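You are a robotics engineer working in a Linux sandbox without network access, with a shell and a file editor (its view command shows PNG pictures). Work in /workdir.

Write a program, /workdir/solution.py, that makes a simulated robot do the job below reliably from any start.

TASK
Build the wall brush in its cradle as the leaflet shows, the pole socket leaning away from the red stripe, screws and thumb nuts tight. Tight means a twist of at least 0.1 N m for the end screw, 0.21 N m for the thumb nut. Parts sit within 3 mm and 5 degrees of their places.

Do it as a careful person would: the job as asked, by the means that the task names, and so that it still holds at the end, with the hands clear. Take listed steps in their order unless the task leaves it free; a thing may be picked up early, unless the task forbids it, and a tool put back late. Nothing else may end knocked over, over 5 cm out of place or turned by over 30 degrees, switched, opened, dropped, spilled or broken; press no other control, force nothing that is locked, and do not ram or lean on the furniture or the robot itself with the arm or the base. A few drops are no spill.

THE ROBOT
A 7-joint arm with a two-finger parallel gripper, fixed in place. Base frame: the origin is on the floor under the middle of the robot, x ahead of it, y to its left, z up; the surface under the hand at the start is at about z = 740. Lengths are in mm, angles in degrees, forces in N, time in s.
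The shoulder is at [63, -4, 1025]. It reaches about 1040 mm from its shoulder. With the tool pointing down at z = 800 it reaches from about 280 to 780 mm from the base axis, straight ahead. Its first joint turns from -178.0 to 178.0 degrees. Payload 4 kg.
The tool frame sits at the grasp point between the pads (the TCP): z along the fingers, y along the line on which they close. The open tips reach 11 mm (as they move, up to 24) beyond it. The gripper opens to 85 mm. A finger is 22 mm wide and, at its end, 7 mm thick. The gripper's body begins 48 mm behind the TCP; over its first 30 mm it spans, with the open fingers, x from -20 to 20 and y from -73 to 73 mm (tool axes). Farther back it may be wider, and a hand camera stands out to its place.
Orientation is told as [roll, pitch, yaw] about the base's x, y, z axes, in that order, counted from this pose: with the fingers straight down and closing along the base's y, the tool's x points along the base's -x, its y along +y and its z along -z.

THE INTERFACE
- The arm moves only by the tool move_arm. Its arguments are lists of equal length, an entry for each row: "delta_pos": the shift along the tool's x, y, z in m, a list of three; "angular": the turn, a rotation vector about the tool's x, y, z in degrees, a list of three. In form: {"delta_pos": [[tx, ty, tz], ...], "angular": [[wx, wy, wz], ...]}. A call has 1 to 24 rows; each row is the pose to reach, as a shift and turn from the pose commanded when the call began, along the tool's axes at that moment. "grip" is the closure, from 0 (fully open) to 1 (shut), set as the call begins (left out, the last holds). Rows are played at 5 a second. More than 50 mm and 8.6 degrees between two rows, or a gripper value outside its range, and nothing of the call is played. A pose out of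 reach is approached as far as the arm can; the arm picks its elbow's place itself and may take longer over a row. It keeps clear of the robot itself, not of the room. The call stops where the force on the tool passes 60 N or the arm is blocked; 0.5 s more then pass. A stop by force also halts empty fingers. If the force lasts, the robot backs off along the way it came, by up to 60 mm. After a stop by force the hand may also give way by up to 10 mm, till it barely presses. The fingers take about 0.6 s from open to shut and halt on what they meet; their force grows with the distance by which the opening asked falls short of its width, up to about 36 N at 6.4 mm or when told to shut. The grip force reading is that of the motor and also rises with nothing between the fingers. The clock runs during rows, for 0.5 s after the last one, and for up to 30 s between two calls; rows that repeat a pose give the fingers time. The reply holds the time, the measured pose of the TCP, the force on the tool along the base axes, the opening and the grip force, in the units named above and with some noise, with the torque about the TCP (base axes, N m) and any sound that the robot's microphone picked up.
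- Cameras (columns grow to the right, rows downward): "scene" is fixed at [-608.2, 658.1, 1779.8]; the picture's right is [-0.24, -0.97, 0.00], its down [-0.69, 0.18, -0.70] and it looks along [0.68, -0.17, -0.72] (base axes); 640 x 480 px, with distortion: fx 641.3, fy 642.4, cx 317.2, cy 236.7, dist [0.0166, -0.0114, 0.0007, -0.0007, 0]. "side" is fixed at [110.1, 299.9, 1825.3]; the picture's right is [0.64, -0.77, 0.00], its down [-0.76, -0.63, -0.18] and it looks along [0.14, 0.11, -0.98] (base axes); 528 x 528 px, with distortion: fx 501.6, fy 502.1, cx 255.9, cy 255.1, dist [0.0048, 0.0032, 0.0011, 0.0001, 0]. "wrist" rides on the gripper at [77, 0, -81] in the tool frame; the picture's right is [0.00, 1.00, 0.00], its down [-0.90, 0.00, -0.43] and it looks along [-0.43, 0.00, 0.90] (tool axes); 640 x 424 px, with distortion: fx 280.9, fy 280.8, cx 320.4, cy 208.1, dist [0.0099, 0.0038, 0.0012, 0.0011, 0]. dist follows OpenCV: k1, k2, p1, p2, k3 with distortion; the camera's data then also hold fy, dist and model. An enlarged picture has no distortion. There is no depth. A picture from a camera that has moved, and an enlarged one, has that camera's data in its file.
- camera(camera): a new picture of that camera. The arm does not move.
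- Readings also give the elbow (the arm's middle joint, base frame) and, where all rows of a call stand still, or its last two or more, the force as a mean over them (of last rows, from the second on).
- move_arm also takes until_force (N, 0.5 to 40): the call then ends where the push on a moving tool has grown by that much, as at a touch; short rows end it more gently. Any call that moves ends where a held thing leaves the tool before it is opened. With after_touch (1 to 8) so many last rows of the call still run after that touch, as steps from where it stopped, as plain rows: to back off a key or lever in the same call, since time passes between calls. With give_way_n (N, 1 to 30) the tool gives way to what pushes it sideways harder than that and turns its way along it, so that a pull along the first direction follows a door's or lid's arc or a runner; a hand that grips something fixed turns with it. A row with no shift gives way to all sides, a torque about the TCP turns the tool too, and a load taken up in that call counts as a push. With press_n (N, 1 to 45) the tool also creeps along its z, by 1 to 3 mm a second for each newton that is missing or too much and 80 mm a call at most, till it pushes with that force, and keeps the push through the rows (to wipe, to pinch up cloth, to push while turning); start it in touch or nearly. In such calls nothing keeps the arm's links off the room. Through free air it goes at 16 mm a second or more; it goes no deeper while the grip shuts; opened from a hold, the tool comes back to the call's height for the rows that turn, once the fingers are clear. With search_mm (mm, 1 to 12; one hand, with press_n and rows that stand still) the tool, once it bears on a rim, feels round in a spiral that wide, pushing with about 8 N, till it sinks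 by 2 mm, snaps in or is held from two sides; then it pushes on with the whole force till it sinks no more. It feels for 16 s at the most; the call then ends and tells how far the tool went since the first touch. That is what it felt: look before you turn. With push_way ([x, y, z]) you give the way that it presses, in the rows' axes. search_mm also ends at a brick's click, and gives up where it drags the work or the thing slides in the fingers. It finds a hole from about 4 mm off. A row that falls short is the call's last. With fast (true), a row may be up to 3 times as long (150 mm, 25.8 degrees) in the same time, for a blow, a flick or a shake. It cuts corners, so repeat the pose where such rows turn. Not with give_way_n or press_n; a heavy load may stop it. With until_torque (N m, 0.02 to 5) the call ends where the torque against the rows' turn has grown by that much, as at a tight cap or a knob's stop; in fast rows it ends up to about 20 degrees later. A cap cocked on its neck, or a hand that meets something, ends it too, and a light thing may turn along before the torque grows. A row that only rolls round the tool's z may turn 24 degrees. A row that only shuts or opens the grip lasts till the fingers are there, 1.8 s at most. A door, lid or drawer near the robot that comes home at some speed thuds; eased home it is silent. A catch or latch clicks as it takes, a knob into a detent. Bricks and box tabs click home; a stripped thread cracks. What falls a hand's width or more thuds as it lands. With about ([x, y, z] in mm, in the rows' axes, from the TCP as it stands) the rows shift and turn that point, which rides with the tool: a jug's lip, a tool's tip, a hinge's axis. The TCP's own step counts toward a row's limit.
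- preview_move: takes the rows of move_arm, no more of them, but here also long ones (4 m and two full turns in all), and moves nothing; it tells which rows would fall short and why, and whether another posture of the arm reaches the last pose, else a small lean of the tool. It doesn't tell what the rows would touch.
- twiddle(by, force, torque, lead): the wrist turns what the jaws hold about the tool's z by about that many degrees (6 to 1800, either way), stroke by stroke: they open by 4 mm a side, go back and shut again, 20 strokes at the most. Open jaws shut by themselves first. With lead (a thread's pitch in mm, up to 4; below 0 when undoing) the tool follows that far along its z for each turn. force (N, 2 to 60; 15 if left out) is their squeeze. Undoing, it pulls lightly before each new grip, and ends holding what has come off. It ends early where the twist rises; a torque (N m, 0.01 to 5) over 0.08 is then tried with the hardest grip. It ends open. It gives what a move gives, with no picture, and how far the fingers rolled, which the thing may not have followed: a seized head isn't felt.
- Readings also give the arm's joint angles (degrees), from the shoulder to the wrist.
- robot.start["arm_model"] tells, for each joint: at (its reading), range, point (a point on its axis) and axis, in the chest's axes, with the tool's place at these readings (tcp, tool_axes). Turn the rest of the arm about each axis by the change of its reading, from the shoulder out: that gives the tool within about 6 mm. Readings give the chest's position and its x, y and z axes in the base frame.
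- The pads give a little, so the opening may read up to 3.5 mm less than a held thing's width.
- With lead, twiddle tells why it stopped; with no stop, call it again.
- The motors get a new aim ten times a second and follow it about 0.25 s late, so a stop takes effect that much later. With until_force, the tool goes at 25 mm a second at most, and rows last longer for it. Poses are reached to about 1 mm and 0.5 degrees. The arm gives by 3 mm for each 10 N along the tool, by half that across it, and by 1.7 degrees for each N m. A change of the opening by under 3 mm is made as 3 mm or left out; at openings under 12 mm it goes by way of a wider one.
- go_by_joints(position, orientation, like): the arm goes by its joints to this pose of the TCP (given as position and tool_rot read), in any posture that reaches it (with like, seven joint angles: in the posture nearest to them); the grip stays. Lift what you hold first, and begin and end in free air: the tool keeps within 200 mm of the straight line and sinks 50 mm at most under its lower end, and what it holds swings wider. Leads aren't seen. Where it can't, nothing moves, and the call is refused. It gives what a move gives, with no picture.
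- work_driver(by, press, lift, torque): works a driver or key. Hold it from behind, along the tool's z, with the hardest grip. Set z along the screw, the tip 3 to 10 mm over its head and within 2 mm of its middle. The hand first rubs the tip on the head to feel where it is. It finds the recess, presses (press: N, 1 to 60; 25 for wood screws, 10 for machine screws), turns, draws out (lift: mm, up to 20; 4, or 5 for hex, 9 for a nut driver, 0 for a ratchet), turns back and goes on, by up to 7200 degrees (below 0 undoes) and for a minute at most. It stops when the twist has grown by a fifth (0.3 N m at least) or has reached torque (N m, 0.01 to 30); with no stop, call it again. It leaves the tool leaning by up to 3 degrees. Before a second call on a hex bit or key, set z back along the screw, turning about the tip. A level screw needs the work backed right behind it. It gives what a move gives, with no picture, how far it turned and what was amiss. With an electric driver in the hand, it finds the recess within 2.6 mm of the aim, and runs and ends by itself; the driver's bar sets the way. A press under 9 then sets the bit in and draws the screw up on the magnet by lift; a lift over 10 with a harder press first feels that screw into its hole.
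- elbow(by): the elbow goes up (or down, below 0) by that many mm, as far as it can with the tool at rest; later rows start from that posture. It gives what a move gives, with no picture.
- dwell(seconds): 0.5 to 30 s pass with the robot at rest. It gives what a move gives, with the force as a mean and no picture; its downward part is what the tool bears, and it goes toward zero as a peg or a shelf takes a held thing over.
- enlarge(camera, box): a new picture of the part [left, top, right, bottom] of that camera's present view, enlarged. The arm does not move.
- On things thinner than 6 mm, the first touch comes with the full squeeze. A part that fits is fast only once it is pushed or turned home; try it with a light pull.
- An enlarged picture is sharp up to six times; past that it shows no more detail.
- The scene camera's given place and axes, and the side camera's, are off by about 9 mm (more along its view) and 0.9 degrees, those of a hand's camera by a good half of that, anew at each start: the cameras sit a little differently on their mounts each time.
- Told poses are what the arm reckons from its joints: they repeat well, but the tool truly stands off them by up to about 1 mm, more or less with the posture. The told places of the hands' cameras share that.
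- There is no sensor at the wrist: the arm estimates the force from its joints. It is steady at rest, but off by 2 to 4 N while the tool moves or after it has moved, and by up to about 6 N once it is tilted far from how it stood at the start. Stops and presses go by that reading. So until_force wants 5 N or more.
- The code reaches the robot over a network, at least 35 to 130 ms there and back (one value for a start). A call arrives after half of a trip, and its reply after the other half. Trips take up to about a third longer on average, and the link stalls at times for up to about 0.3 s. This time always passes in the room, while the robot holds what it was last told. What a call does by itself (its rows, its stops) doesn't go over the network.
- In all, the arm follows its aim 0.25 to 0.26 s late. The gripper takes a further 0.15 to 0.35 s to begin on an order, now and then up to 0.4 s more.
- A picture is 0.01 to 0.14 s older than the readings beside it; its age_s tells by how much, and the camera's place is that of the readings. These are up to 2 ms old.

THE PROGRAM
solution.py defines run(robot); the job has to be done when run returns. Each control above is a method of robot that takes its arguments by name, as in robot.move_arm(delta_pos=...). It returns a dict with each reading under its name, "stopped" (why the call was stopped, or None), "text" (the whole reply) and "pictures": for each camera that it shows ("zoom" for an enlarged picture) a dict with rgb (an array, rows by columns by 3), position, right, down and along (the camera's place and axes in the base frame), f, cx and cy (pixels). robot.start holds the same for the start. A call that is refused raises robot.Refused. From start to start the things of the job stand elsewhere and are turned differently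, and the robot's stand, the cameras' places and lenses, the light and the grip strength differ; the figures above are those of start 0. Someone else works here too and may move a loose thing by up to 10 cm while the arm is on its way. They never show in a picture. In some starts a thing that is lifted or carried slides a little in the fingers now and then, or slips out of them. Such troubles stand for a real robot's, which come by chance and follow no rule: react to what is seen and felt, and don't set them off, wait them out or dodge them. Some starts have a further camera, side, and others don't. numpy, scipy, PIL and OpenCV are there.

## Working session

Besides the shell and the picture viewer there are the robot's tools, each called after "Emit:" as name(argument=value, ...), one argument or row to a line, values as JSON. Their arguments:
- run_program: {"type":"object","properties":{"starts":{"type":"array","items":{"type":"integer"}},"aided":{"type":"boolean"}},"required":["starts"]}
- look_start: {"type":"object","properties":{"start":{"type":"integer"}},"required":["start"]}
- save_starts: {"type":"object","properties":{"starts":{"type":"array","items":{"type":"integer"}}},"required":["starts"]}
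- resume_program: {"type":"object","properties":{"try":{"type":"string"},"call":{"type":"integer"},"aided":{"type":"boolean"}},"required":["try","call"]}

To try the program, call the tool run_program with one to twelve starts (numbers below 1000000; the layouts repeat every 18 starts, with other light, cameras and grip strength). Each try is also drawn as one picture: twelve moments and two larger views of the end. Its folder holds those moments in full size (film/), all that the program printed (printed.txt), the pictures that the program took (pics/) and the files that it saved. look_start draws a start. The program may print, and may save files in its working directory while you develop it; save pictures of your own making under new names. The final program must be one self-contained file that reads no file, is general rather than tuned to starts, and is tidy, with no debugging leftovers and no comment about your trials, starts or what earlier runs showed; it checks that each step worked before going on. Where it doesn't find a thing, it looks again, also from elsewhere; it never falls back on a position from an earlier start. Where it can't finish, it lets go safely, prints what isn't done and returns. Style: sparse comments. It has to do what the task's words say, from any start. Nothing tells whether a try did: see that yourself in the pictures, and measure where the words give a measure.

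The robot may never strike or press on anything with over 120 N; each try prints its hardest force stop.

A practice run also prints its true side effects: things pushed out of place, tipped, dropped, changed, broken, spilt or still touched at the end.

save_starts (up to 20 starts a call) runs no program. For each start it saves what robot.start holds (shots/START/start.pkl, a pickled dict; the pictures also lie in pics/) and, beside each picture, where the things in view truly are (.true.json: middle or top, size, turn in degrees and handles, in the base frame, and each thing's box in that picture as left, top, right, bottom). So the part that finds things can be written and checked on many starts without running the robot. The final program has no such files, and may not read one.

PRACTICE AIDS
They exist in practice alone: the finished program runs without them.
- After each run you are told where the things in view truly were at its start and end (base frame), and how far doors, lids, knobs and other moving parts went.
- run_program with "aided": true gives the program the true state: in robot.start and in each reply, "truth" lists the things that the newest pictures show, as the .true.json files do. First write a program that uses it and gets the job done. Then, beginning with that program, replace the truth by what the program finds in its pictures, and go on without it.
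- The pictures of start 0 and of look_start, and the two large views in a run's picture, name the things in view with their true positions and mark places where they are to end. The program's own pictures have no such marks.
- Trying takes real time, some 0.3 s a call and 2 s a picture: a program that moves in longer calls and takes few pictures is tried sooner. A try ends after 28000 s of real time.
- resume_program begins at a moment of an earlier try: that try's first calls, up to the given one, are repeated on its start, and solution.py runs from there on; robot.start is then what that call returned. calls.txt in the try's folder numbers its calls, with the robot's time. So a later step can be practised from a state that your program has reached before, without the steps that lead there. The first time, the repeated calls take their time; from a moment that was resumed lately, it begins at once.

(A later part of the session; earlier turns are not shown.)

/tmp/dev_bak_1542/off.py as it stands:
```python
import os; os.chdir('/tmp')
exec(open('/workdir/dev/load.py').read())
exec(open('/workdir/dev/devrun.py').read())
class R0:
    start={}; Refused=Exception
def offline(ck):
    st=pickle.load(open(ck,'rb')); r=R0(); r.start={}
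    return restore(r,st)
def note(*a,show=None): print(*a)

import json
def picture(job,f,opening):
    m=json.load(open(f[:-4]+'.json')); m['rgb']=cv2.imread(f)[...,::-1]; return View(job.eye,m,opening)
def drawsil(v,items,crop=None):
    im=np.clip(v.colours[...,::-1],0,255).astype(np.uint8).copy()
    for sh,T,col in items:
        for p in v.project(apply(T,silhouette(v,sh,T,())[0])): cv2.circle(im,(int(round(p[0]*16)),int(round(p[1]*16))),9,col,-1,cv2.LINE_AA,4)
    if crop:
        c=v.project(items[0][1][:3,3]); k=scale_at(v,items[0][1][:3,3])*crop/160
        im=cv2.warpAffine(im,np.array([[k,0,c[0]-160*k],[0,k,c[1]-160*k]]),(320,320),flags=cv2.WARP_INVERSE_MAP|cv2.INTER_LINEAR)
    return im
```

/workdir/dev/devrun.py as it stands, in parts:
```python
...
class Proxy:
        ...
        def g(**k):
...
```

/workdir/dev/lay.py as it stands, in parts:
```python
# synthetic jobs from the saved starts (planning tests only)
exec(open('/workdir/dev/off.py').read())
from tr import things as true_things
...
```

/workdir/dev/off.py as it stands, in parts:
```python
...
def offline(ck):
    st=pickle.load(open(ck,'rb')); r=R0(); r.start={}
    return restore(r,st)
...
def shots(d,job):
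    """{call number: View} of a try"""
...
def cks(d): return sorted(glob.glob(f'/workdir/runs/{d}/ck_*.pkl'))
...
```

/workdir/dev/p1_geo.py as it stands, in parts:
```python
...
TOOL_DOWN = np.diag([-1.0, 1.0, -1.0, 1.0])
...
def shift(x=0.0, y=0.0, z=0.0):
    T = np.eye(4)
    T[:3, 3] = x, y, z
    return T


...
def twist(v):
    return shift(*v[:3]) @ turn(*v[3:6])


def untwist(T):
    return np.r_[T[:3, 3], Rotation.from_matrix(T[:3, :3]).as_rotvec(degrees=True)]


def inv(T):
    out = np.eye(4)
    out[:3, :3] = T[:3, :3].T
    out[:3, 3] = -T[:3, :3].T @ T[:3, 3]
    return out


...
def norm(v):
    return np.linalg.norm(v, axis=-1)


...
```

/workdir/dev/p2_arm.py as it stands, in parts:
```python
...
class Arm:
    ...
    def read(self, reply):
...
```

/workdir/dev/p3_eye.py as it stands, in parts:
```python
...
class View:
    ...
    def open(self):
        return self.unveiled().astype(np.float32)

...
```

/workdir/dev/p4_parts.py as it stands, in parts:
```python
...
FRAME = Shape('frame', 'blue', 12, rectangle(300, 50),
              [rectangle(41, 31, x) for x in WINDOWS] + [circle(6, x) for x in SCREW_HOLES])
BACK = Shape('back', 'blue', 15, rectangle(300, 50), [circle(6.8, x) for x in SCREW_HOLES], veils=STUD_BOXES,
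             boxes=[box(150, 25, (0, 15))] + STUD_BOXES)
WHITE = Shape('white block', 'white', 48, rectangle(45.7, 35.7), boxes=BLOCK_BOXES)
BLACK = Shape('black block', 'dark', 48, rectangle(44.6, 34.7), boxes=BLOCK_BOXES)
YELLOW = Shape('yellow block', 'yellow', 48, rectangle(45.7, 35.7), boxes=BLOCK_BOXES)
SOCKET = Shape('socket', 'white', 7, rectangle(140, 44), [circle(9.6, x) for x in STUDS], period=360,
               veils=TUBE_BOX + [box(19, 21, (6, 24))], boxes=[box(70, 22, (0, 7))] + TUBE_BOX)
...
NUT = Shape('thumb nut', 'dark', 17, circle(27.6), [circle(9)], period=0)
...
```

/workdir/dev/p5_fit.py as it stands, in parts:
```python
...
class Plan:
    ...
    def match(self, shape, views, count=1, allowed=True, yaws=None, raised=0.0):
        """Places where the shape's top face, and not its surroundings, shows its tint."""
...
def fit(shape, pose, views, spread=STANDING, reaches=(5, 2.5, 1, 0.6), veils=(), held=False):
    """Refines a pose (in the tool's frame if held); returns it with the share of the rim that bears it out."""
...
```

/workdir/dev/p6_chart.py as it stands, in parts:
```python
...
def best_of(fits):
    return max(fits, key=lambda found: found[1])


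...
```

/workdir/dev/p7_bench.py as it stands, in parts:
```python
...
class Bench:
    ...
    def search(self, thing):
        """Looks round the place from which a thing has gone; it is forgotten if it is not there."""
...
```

```bash
cd /workdir; cat > /tmp/sl.py <<'E'
import glob,re,numpy as np
for d in sorted(glob.glob('/workdir/runs/0*')):
    try: N=open(d+'/notes.txt').read().split('\n'); M={int(l.split()[0]):l for l in open(d+'/moves.txt')}
    except: continue
    T={int(l.split()[0]):float(l.split()[1]) for l in open(d+'/calls.txt') if l[0].isdigit()}
    pick=None
    for l in N:
        if ' pick ' in l: pick=l
        if 'slipped' in l and 'TROUBLE' in l and pick:
            a,b=int(pick.split()[0]),int(l.split()[0])
            P=np.array([eval(re.search(r'-> (\[.*?\])',M[k])[1]) for k in sorted(M) if a<=k<=b])
            if len(P)<2: continue
            print(d[14:],pick.split('[')[0][:32],'|dt',round(T.get(b,0)-T.get(a,0),1),'path',np.linalg.norm(np.diff(P,axis=0),axis=1).sum().round(),'xy',np.linalg.norm((P[-1]-P[0])[:2]).round(),'dz',(P[-1]-P[0])[2].round(),M[b].split('] ')[-1][:50].strip())
E
python3 /tmp/sl.py; echo; grep -h -E ' (hold|outline) ' runs/032_*/notes.txt runs/023_start{37,38,39,42,48,51,52,61}/notes.txt | wc -l; for d in runs/032_*; do grep -E ' hold ' $d/notes.txt | python3 -c "
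import sys,re
for l in sys.stdin:
    v=[[float(x) for x in g.split()] for g in re.findall(r'\[([-0-9. ]+)\]',l)]
    if len(v)>2 and (abs(v[0][2]+v[2][2])>1.8 or max(map(abs,v[0][:2]))>2 or max(map(abs,v[2][:2]))>2.2): print('$d'[5:],l.strip()[:190])
"; done
```

```text
010_start0 79 pick white block 36.00 35.40  |dt 5.1 path 175.0 xy 149.0 dz 75.0 stopped in row 14: the held thing left the tool; t
020_start25 265 pick screw 10.80 33.60  |dt 3.6 path 104.0 xy 10.0 dz 104.0 stopped in row 6: the held thing left the tool; th
023_start41 39 pick frame 50.00 40.80  |dt 4.6 path 97.0 xy 42.0 dz 86.0 stopped in row 13: the held thing left the tool; t
023_start41 96 pick black block 46.10 40.40  |dt 1.6 path 14.0 xy 0.0 dz 14.0 stopped in row 4: the held thing left the tool; th
023_start41 212 pick white block 36.00 40.80 |dt 3.6 path 143.0 xy 90.0 dz 106.0 stopped in row 8: the held thing left the tool; th
023_start41 301 pick screw 10.80 40.30  |dt 4.3 path 191.0 xy 173.0 dz 53.0 stopped in row 11: the held thing left the tool; t
023_start48 173 pick back 51.10 32.90  |dt 6.7 path 357.0 xy 234.0 dz 22.0 stopped in row 6: the held thing left the tool; th
023_start49 164 pick black block 36.00 21.80 |dt 3.8 path 137.0 xy 82.0 dz 106.0 stopped in row 8: the held thing left the tool; th
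023_start51 200 pick back 49.90 28.70  |dt 3.6 path 115.0 xy 24.0 dz 112.0 stopped in row 7: the held thing left the tool; th
023_start61 234 pick screw 10.90 38.70  |dt 4.2 path 108.0 xy 26.0 dz 104.0 stopped in row 9: the held thing left the tool; th
032_start56 64 pick white block 36.00 36.70  |dt 19.7 path 273.0 xy 186.0 dz 29.0 stopped in row 13: the force on the tool changed b
032_start59 164 pick black block 35.90 38.00 |dt 3.7 path 146.0 xy 96.0 dz 104.0 stopped in row 9: the held thing left the tool; th
032_start62 163 pick black block 36.00 37.60 |dt 12.1 path 397.0 xy 321.0 dz 37.0 stopped in row 9: the force on the tool changed by
032_start64 165 pick white block 46.00 40.80 |dt 3.4 path 134.0 xy 114.0 dz 53.0 stopped in row 7: the held thing left the tool; th
032_start68 118 pick yellow block 36.00 24.6 |dt 11.7 path 458.0 xy 409.0 dz 76.0 stopped in row 14: the held thing left the tool; t
032_start71 653 pick thumb nut 27.60 28.50  |dt 5.5 path 189.0 xy 69.0 dz 174.0 stopped in row 1: the held thing left the tool; th
032_start72 214 pick screw 10.40 26.70  |dt 5.2 path 234.0 xy 113.0 dz 203.0 stopped in row 14: the held thing left the tool; t

513
032_start56 70 hold white block 0.98 [ 2.7 -0.4 -2.8 -0.1 -1.4  0. ] 1.00 [ 1.1 -0.1 -4.4  0.  -0.7 -0.1] [true [-0.1  1.6 -2.2] y-0 t1]
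032_start56 101 hold white block 1.00 [ 1.2 -0.3 -1.6 -0.1 -0.3  0.2] 1.00 [-0.  -0.2 -2.6 -0.1  0.3  0.1] [true [-0.4  1.5 -1.3] y-0 t0]
032_start56 200 hold white block 0.24 [ 0.8  2.  -0.2 -0.2  0.  -0.4] 0.57 [-5.8  0.3 17.   0.5 -3.4  0.2] [true [-0.2 -3.  16.5] y0 t0]
032_start56 212 hold white block 1.00 [ 5.2  0.9  0.6  0.4  0.1 -0.2] 1.00 [ 5.3  1.4  0.5  1.2 -0.   0. ] [true [ 0.5 -0.3 -0.4] y-0 t1]
032_start58 566 hold socket 0.98 [ 2.8  0.5 -0.1  0.5 -0.1  4.8] 1.00 [ 2.8  1.7  0.2  0.8 -0.3  5.9] [true [ 1.3 -1.7  0.5] y1 t1]
032_start59 47 hold frame 0.79 [-0.5 -0.2 -1.9  0.   0.4 -0.2] 0.95 [ 0.1 -0.3 -2.8  0.2  0.1 -0.2] [true [-0.2 -1.5 -0.8] y0 t0]
032_start59 123 hold black block 0.64 [-2.1 -0.3 -1.2 -0.2  0.6 -0.2] 0.60 [  9.4  12.6  10.2  14.4 -16.1   5.7] [true [ 0.8 -2.7 -2.8] y0 t0]
032_start59 135 hold black block 0.65 [ 1.   0.8  1.5  0.1 -1.6  0.8] 0.79 [ 5.2  1.6 -0.9  2.  -4.4  1.6] [true [ 0.3 -3.6 -4.2] y-1 t1]
032_start59 149 hold black block 0.46 [-0.8  0.1 -0.8  0.3  1.   0. ] 0.62 [ 10.7   8.4   5.    9.9 -13.    4.5] [true [ 0.6 -3.8 -3.2] y-0 t1]
032_start59 152 hold black block 0.78 [-0.3 -0.4 -0.9 -0.   0.8 -0.1] 0.81 [ 0.2 -0.9 -1.4 -0.4  0.6 -0.4] [true [ 2.3 -1.5 -2.4] y0 t0]
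032_start59 677 hold socket 0.62 [ 2.7  4.  -0.4  0.4 -0.   3.7] 0.97 [2.9 6.6 1.  3.4 0.2 5. ] [true [-0.6 -0.6  2.3] y1 t4]
032_start62 58 hold frame 0.56 [ 1.4 -0.3 -2.  -0.  -1.1 -0. ] 1.00 [-0.2 -0.  -5.   0.5  0.1  0.2] [true [-0.3  1.9 -2.9] y0 t0]
032_start62 169 hold black block 0.82 [-1.6 -0.5 -1.2  0.   0.8  0. ] 0.91 [-7.7 -0.7  3.4  0.8  4.3  0.7] [true [ 1.8 -0.6 -2.3] y-0 t0]
032_start63 581 hold socket 1.00 [-2.3  1.3 -0.3  0.3 -0.4 -5.2] 1.00 [-2.5  1.8  0.2  1.1 -0.3 -5.3] [true [ 0.2 -0.1  1.2] y-0 t1]
032_start64 148 hold black block 0.85 [-1.7 -0.4 -0.5  0.   0.6 -0.1] 0.80 [-5.7 -0.7  2.3  0.2  2.8  0.1] [true [ 1.1 -0.5 -1.6] y0 t1]
032_start64 580 hold socket 0.84 [-3.   3.6  1.1  1.1  0.2 -4.6] 1.00 [-3.   4.3  1.4  2.4  0.1 -4.7] [true [0.6 1.1 0.1] y-0 t3]
032_start65 50 hold frame 0.36 [-2.6  0.1 -1.1 -0.  -0.4 -0. ] 0.91 [-0.3 -0.2 -6.6  0.1  0.1  0. ] [true [ 2.4 -2.6 -6.5] y-0 t0]
032_start65 202 hold back 0.44 [-0.   2.  -0.1 -0.  -0.  -0.2] 1.00 [ 0.2 -0.4 -9.4 -2.2 -1.1 -0. ] [true [-1.6 -1.8 -9.2] y0 t1]
032_start67 176 hold white block 0.78 [ 2.6 -0.3 -2.3 -0.1 -1.   0.2] 1.00 [ 0.2  0.2 -4.3  0.2  0.2 -0. ] [true [ 0.8 -1.7 -1.6] y0 t0]
032_start67 581 hold socket 1.00 [ 3.3  1.   1.8  0.2 -1.1 -0.5] 1.00 [ 3.   1.1  2.1  0.2 -1.9  0.1] [true [0.5 1.9 0.2] y1 t2]
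032_start68 67 hold white block 0.85 [ 1.3 -0.  -1.   0.1 -0.5  0.2] 0.87 [ 0.9 -0.  -1.3  0.1 -0.4  0.3] [true [-1.8  1.7 -1.1] y0 t1]
032_start72 73 hold white block 0.85 [ 1.4  0.1 -1.2  0.1 -0.3  0. ] 0.92 [-1.1 -0.  -3.2 -0.2  2.2  0.2] [true [-1.4  1.4 -1.8] y-0 t3]
```

```bash
cd /workdir; awk '$1>=596 && $1<=680' runs/032_start65/moves.txt | grep twiddle | sed -E 's/twiddle 0 \[0\] \[0\] -> //; s/q\[[^]]*\]//' | cut -c1-220; grep -E '^(5[89][0-9]|6[0-9][0-9]) nut' runs/032_start65/notes.txt; grep -E '^(636|646) twiddle' runs/032_start65/notes.txt; echo; for d in runs/032_*; do grep -E ' nut [01]' $d/notes.txt | grep -v -E 'hold|sight|pick|chart' | sed -E 's/ +/ /g' | cut -c1-100 | sed "s/^/${d:14} /"; done
```

```text
596 [289.2, 510.7, 850.0] [0.1, 0.1, -65.7] F[-1.1, 0.3, 0.4] M[-0.11, -0.21, 0.12] w41.9  
598 [289.5, 510.6, 849.5] [0.0, 0.1, -65.7] F[-2.4, 0.7, 0.7] M[-0.14, -0.34, 0.25] w41.5  
600 [289.4, 510.2, 849.6] [-0.1, -0.1, -65.4] F[-1.3, -0.3, 1.9] M[0.02, -0.26, 0.11] w41.9  
602 [289.0, 509.9, 849.1] [-0.1, -0.2, -65.4] F[-2.0, 1.6, -0.2] M[-0.15, -0.28, 0.02] w41.5  
604 [289.1, 510.4, 849.4] [0.4, 0.1, -65.6] F[-1.9, 0.4, 2.0] M[-0.2, -0.19, 0.08] w41.9  
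606 [289.3, 510.5, 848.5] [-0.1, 0.1, -65.7] F[-0.7, 2.1, 1.1] M[-0.27, -0.16, 0.16] w41.5  
608 [288.9, 510.7, 848.2] [-0.1, -0.1, -65.2] F[-1.3, 0.0, -1.0] M[0.08, -0.34, 0.19] w41.9  
610 [289.7, 509.3, 848.4] [0.0, -0.2, -65.9] F[-2.0, -0.9, 0.6] M[0.24, -0.11, 0.11] w41.5  
612 [289.3, 511.1, 848.2] [0.0, 0.0, -65.3] F[-0.4, 1.7, -1.0] M[-0.21, -0.04, 0.04] w41.9  
614 [289.0, 510.2, 848.0] [0.0, 0.1, -65.9] F[-0.7, 3.3, -0.9] M[-0.36, -0.22, 0.05] w41.5  
616 [289.1, 509.8, 847.4] [-0.1, -0.1, -65.3] F[-0.9, 1.0, 1.4] M[-0.24, -0.2, 0.1] w41.9  
618 [289.1, 510.7, 847.3] [0.2, 0.0, -65.6] F[-1.8, 0.8, 0.2] M[-0.12, -0.36, 0.2] w41.5  
620 [288.9, 510.3, 846.5] [0.0, 0.1, -65.3] F[-0.1, 1.8, 1.1] M[-0.19, -0.05, 0.11] w41.9  
622 [289.1, 510.1, 847.0] [-0.2, 0.0, -65.7] F[-1.6, 2.4, 1.0] M[-0.42, -0.36, 0.09] w41.5  
624 [289.1, 510.7, 845.7] [0.1, 0.0, -65.4] F[-0.8, 1.0, 1.6] M[-0.09, 0.01, 0.09] w41.9  
626 [289.2, 510.2, 846.3] [0.0, -0.1, -65.8] F[-0.5, 0.4, 0.1] M[0.01, -0.21, 0.19] w41.5  
628 [289.3, 510.4, 846.0] [0.0, 0.0, -65.3] F[-1.2, 2.4, 0.2] M[-0.39, -0.25, 0.07] w41.9  
630 [289.0, 510.4, 845.5] [-0.1, 0.1, -65.7] F[-3.3, 1.5, -1.4] M[-0.17, -0.52, 0.1] w41.5  
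632 [288.9, 510.6, 845.6] [0.1, -0.1, -65.4] F[-2.0, -0.8, -1.8] M[0.01, -0.33, 0.01] w41.9  
634 [289.0, 510.2, 845.2] [-0.1, 0.4, -65.4] F[-1.3, 0.2, 1.5] M[-0.08, -0.23, 0.1] w41.5  
636 [289.5, 510.0, 845.2] [-0.1, -0.2, -14.4] F[-1.5, 2.5, -0.5] M[-0.31, -0.18, -0.01] w42.5  the twist at the wrist rose to the torque asked for
638 [289.1, 510.7, 844.9] [-0.1, -0.1, -65.2] F[-2.0, 0.8, 0.8] M[-0.05, -0.24, 0.06] w41.9  
640 [289.3, 510.8, 844.1] [-0.1, 0.3, -65.6] F[0.3, 2.2, 0.9] M[-0.39, 0.03, 0.07] w41.9  
642 [289.4, 510.6, 844.9] [-0.1, 0.1, -71.1] F[-1.8, 1.1, -0.9] M[-0.17, -0.31, 0.23] w41.5  
644 [288.3, 511.1, 844.7] [-0.1, 0.0, -48.1] F[-1.4, 0.5, 0.4] M[-0.06, -0.16, 0.21] w41.5  the twist at the wrist rose to the torque asked for
646 [289.6, 509.6, 845.0] [-0.1, 0.1, -19.3] F[-1.4, 0.2, 1.3] M[-0.03, -0.14, 0.1] w41.5  the twist at the wrist rose to the torque asked for
648 [288.9, 510.3, 844.8] [-0.1, 0.2, -20.5] F[0.0, 0.0, -0.2] M[0.0, 0.0, 0.12] w41.5  
658 [289.6, 510.3, 847.5] [0.0, 0.2, -65.5] F[0.1, 2.1, 0.1] M[-0.18, 0.0, -0.07] w41.9  
660 [289.5, 510.7, 847.2] [-0.2, 0.1, -65.5] F[-0.7, -0.2, 0.2] M[0.01, -0.14, 0.11] w41.2  
662 [289.3, 511.0, 846.8] [0.3, 0.0, -65.3] F[-0.6, 0.6, -0.7] M[-0.12, 0.05, 0.13] w41.2  
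664 [289.6, 510.5, 846.7] [-0.5, -0.3, -65.8] F[-2.3, 0.4, -1.6] M[0.01, -0.43, 0.08] w41.2  
666 [289.5, 510.1, 846.7] [0.3, 0.3, -65.7] F[-0.7, 1.7, -0.4] M[-0.29, -0.07, 0.06] w41.2  
668 [289.3, 510.4, 846.0] [0.3, -0.2, -65.1] F[-0.5, 1.2, -0.4] M[-0.15, -0.06, 0.08] w41.2  
670 [289.6, 510.6, 846.3] [-0.3, 0.1, -65.8] F[0.1, 0.3, 0.1] M[-0.12, 0.02, 0.19] w41.2  
672 [287.8, 510.2, 845.4] [0.1, 0.0, -24.0] F[0.5, 0.8, -2.1] M[-0.18, 0.01, 0.16] w41.5  the twist at the wrist rose to the torque asked for
674 [289.0, 510.3, 846.0] [-0.1, -0.1, 4.9] F[-0.6, 0.4, -0.2] M[0.0, 0.02, -0.05] w41.5  the twist at the wrist rose to the torque asked for
676 [288.9, 510.4, 845.0] [-0.1, 0.0, -20.4] F[-0.7, 1.0, -1.6] M[-0.11, -0.03, 0.14] w41.5  
651 nut 0.71 [ 0.1  0.8  2.8 -0.  -0.   0. ] [true [ 1.7 -0.6 -2.3] y-0 t0]
679 nut 0.69 [ 0.2  0.   1.2 -0.  -0.   0. ] [true [ 1.2 -0.1 -1.6] y0 t0]
636 twiddle {'by': 75.0, 'force': 15, 'torque': 0.32, 'lead': 1.25} clock: 1269.4 | position: [289.5, 510.0, 845.2] | tool_rot: [-0.1, -0.2, -14.4] | contact_force: [-1.5, 2.5, -0.5] | mean force: [-1.48, 2.5, -0.43] | moment: [-0.31, -0.18, -0.01] | gripper_width: 42.5 | gripper_force: 0.0 | joint angles: [47.5, 49.9, -35.3, 77.3, 30.2, 62.3, 78.4] | elbow: [281.1, 231.1, 1298.1] | chest position: [-0.1, -0.1, 1024.9] | chest axes: [[1.0, 0.0, 0.0], [0.0, 1.0, 0.0], [0.0, 0.0, 1.0]] | fingers rolled: 17.0 | strokes: 2 | stopped: the twist at the wrist rose to the torque asked for
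646 twiddle {'by': 75.0, 'force': 15, 'torque': 0.32, 'lead': 1.25} clock: 1345.3 | position: [289.6, 509.6, 845.0] | tool_rot: [-0.1, 0.1, -19.3] | contact_force: [-1.4, 0.2, 1.3] | mean force: [-1.32, 0.23, 1.22] | moment: [-0.03, -0.14, 0.1] | gripper_width: 41.5 | gripper_force: 0.2 | joint angles: [47.9, 49.6, -34.2, 77.4, 28.9, 61.9, 74.4] | elbow: [278.1, 231.1, 1299.9] | chest position: [-0.1, -0.1, 1024.9] | chest axes: [[1.0, 0.0, 0.0], [0.0, 1.0, 0.0], [0.0, 0.0, 1.0]] | fingers rolled: 56.0 | strokes: 2 | stopped: the twist at the wrist rose to the torque asked for

58 599 nut 0.98 [ 0.6 -0.2 1. 0. 0. -0. ] [true [-0.5 -0.4 -1. ] y0 t0]
58 665 nut 0.96 [ 0.3 -0.1 1.3 0. 0. -0. ] [true [-0.4 -0.7 -0.9] y-0 t0]
58 689 nut 0.81 [ 0.6 -0.2 1.7 0. 0. -0. ] [true [ 1.5 -1.1 -1.7] y-0 t0]
58 755 nut 0.83 [ 0.2 0.3 2.2 -0. 0. 0. ] [true [ 1.8 -1.5 -1.8] y-0 t0]
59 709 nut 0.96 [ 0.6 -0. 0.5 -0. 0. -0. ] [true [ 0. -0.1 -0.5] y-0 t0]
59 775 nut 0.90 [ 1. -0.2 0.1 -0. 0. -0. ] [true [-0.1 -0.7 0.3] y0 t0]
59 798 nut 0.81 [ 0.5 0.3 0.6 -0. 0. -0. ] [true [-0.1 -1.1 -0.6] y-0 t0]
59 864 nut 0.79 [ 0.5 0.4 0.4 -0. 0. -0. ] [true [ 0. -1.2 -0.1] y-0 t0]
63 618 nut 0.94 [-0.3 0.5 0. -0. -0. -0. ] [true [ 0.1 -0.1 0.1] y-0 t0]
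63 688 nut 0.92 [-0.5 1.2 -0.1 -0. -0. -0. ] [true [ 0.5 -0.6 0.7] y0 t0]
63 715 nut 0.79 [ 1.1 0. 0.5 -0. 0. -0. ] [true [ 0.4 -0.8 -0.5] y-0 t0]
63 781 nut 0.83 [ 0.4 0.3 0.8 -0. 0. -0. ] [true [ 0.7 -1.2 -0.4] y0 t0]
64 613 nut 0.94 [ 0.5 0.3 -0.2 -0. 0. -0. ] [true [0.2 0.6 0.2] y0 t0]
64 679 nut 0.94 [ 0.3 0.5 0.4 -0. 0. -0. ] [true [0.2 0.2 0.1] y-0 t0]
64 707 nut 0.81 [-0.2 -0.2 1. 0. 0. -0. ] [true [ 0.5 0.4 -1. ] y0 t0]
64 773 nut 0.81 [ 0.7 -0.3 1.3 0. 0. 0. ] [true [ 0. 0.2 -1. ] y-0 t0]
65 577 nut 0.79 [ 0.4 -0.1 1.1 -0. 0. -0. ] [true [ 0.5 -0.2 -1.1] y0 t0]
65 651 nut 0.71 [ 0.1 0.8 2.8 -0. -0. 0. ] [true [ 1.7 -0.6 -2.3] y-0 t0]
65 679 nut 0.69 [ 0.2 0. 1.2 -0. -0. 0. ] [true [ 1.2 -0.1 -1.6] y0 t0]
65 702 nut 0.90 [ 0.3 0.2 0.8 -0. 0. -0. ] [true [ 0.3 -0.1 -0.8] y0 t0]
65 792 nut 0.88 [ 0.1 0.2 1.6 0. -0. 0. ] [true [ 1.2 -0.8 -1.1] y-0 t0]
67 613 nut 0.92 [ 0.3 0.6 0.2 -0. 0. -0. ] [true [-1.6 0.1 -0.1] y-0 t0]
67 679 nut 0.90 [ 0.2 -0. 0.8 0. 0. -0. ] [true [-1.1 0.4 -0.4] y0 t0]
67 716 nut 0.81 [ 0.1 0.8 0.3 -0. 0. -0. ] [true [-0.3 0.5 -0.3] y0 t0]
67 782 nut 0.85 [-0.2 1. -0. -0. -0. 0. ] [true [-0.2 -0.2 0.3] y-0 t0]
70 595 nut 0.79 [ 0.2 0.5 0.9 -0. 0. -0. ] [true [ 0.3 -0.4 -0.9] y0 t0]
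70 661 nut 0.69 [ 0.4 0.3 1.7 -0. 0. -0. ] [true [ 0.3 0.3 -1.4] y0 t0]
70 686 nut 0.79 [ 0.3 0.4 0.9 -0. 0. -0. ] [true [ 0.2 -0. -0.9] y0 t0]
70 752 nut 0.83 [-0.1 -0.1 2.6 0. -0. 0. ] [true [ 0.9 -0.6 -2.3] y0 t0]
70 766 nut 0.83 [ 0.1 0.1 -0.5 0. -0. -0. ] [true [ 1. -0.8 -1.7] y0 t0]
71 717 nut 0.81 [ 0.5 0.6 1.4 -0. 0. -0. ] [true [ 0.9 -0.7 -1.4] y0 t0]
71 783 nut 0.60 [ 0.3 0.2 1.2 -0. 0. -0. ] [true [ 0.5 0.3 -0.8] y0 t0]
71 814 nut 0.83 [ 0.1 0.4 0.6 -0. 0. -0. ] [true [-0.5 0.2 -0.6] y0 t0]
71 880 nut 0.79 [-0.2 0.1 1.3 0. -0. 0. ] [true [ 0.5 -0.4 -0.9] y-0 t0]
72 617 nut 0.67 [ 0.1 0.6 0.7 -0. 0. -0. ] [true [ 0.4 -0.2 -0.6] y0 t0]
72 683 nut 0.69 [ 0.5 -0. 1.7 0. 0. -0. ] [true [ 0.2 0.1 -1.3] y0 t0]
72 710 nut 0.77 [ 0.3 0.3 1.1 -0. -0. -0. ] [true [ 0.4 0.3 -1.1] y-0 t0]
72 776 nut 0.79 [-0.1 0.3 1.7 -0. -0. 0. ] [true [ 0.3 -0.4 -1.4] y0 t0]
```

```bash
cd /workdir
cat > /tmp/h1.py <<'E'
exec(open('/workdir/dev/off.py').read())
import sys
names={s.name:s for s in (FRAME,BACK,WHITE,BLACK,YELLOW,NUT,SOCKET)}
def vec(s): return np.array([float(x) for x in s.split()])
res={}
for d in sorted(glob.glob('/workdir/runs/032_*')):
    d=d.split('/')[-1]; job=offline(cks(d)[0]); S=shots(d,job); state=None
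    for l in open(f'/workdir/runs/{d}/notes.txt'):
        m=re.match(r'(\d+) plan (.*?) \(\d+, \d+, array\(\[(.*?)\]',l)
        if ' plan ' in l:
            state=None
            if m and m[2] in names: g=twist(vec(m[3].replace(',',' ')))@TOOL_DOWN; state=dict(shape=names[m[2]],g=g,k=0)
        if state and ' pick ' in l:
            a=vec(re.findall(r'\[(.*?)\]',l)[1])*[1,0,1,0,1,0]; state['old']=state['new']=inv(state['g']@twist(a))
        if state and ' hold ' in l and 'old' in state:
            n=int(l.split()[0]); v=S[n]; sh=state['shape']; b=re.findall(r'\[([-0-9. ]+)\]',l)
            tight,s1=fit(sh,state['old'],[v],(1.5,1.5,.5,.5,.5,1),held=True)
            if np.abs(untwist(inv(state['old'])@tight)-vec(b[0])).max()>0.6: state=None; continue
            loose,s2=fit(sh,state['old'],[v],(5,5,5,8,8,8),(9,7,4,2,1,.6),held=True)
            truth=(v.tool@tight)[:3,3]+vec(b[2]); state['old']=loose if s2>s1+.2 else tight
            if state['k']==0: state['new']=state['old']; state['e0']=truth-(v.tool@state['new'])[:3,3]
            else:
                p,s3=best_of(fit(sh,state['new']@shift(z=-z),[v],(.15,.15,3,.3,.3,1),held=True) for z in (0,4,8))
                lo,s4=fit(sh,state['new'],[v],(5,5,5,8,8,8),(9,7,4,2,1,.6),held=True)
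                state['new']=lo if s4>s3+.2 else p
                R=v.tool[:3,:3]; eo,en=[(truth-(v.tool@state[k])[:3,3]) for k in ('old','new')]
                res.setdefault(sh.name,[]).append((norm(eo[:2]),abs(eo[2]),norm(en[:2]),abs(en[2])))
                if max(abs(eo[2]),abs(en[2]))>1.5 or norm(eo-en)>1.2: print(d[9:],n,sh.name,'old',round(s1,2),round(s2,2),eo,'new',round(s3,2),round(s4,2),en)
            state['k']+=1
for k,r in res.items(): print(k,len(r),np.sqrt((np.array(r)**2).mean(0)).round(2).tolist())
E
timeout 550 python3 /tmp/h1.py
```

```text
56 70 white block old 0.98 1.0 [-0.1  1.6 -2.2] new 1.0 1.0 [ 1.5 -0.6  0.2]
56 101 white block old 1.0 1.0 [-0.4  1.5 -1.3] new 1.0 1.0 [ 0.3  0.4 -0.3]
59 123 black block old 0.62 0.33 [ 0.8 -2.7 -2.8] new 0.61 0.33 [-0.8 -1.4 -1. ]
59 135 black block old 0.65 0.79 [ 0.3 -3.6 -4.2] new 0.74 0.82 [-0.  -2.3 -0.7]
59 149 black block old 0.46 0.61 [ 0.6 -3.8 -3.2] new 0.74 0.57 [-0.2 -2.  -0.5]
59 152 black block old 0.79 0.81 [ 2.3 -1.5 -2.4] new 0.81 0.79 [ 0.2 -1.2 -0.8]
62 169 black block old 0.82 0.91 [ 1.8 -0.6 -2.3] new 0.87 0.91 [ 0.4  0.2 -0.9]
63 584 socket old 1.0 1.0 [0.7 0.8 1.7] new 1.0 1.0 [0.7 0.8 1.6]
64 148 black block old 0.86 0.8 [ 1.1 -0.5 -1.6] new 0.83 0.8 [-0.2  0.3 -0.4]
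67 176 white block old 0.85 1.0 [ 0.8 -1.7 -1.6] new 1.0 1.0 [-0.9  0.6  0.8]
68 67 white block old 0.85 0.87 [-1.8  1.7 -1.1] new 0.89 0.87 [-1.   0.9 -0.2]
72 73 white block old 0.85 0.94 [-1.4  1.4 -1.8] new 0.92 0.94 [-0.5  0.5 -0.4]
frame 12 [0.85, 0.43, 0.8, 0.32]
white block 30 [1.62, 0.76, 1.47, 0.41]
black block 25 [1.63, 1.57, 1.15, 0.8]
yellow block 10 [0.71, 0.31, 0.73, 0.32]
back 8 [0.92, 0.65, 0.92, 0.66]
socket 9 [1.04, 0.98, 1.12, 1.0]
thumb nut 18 [0.74, 0.39, 0.75, 0.38]
```

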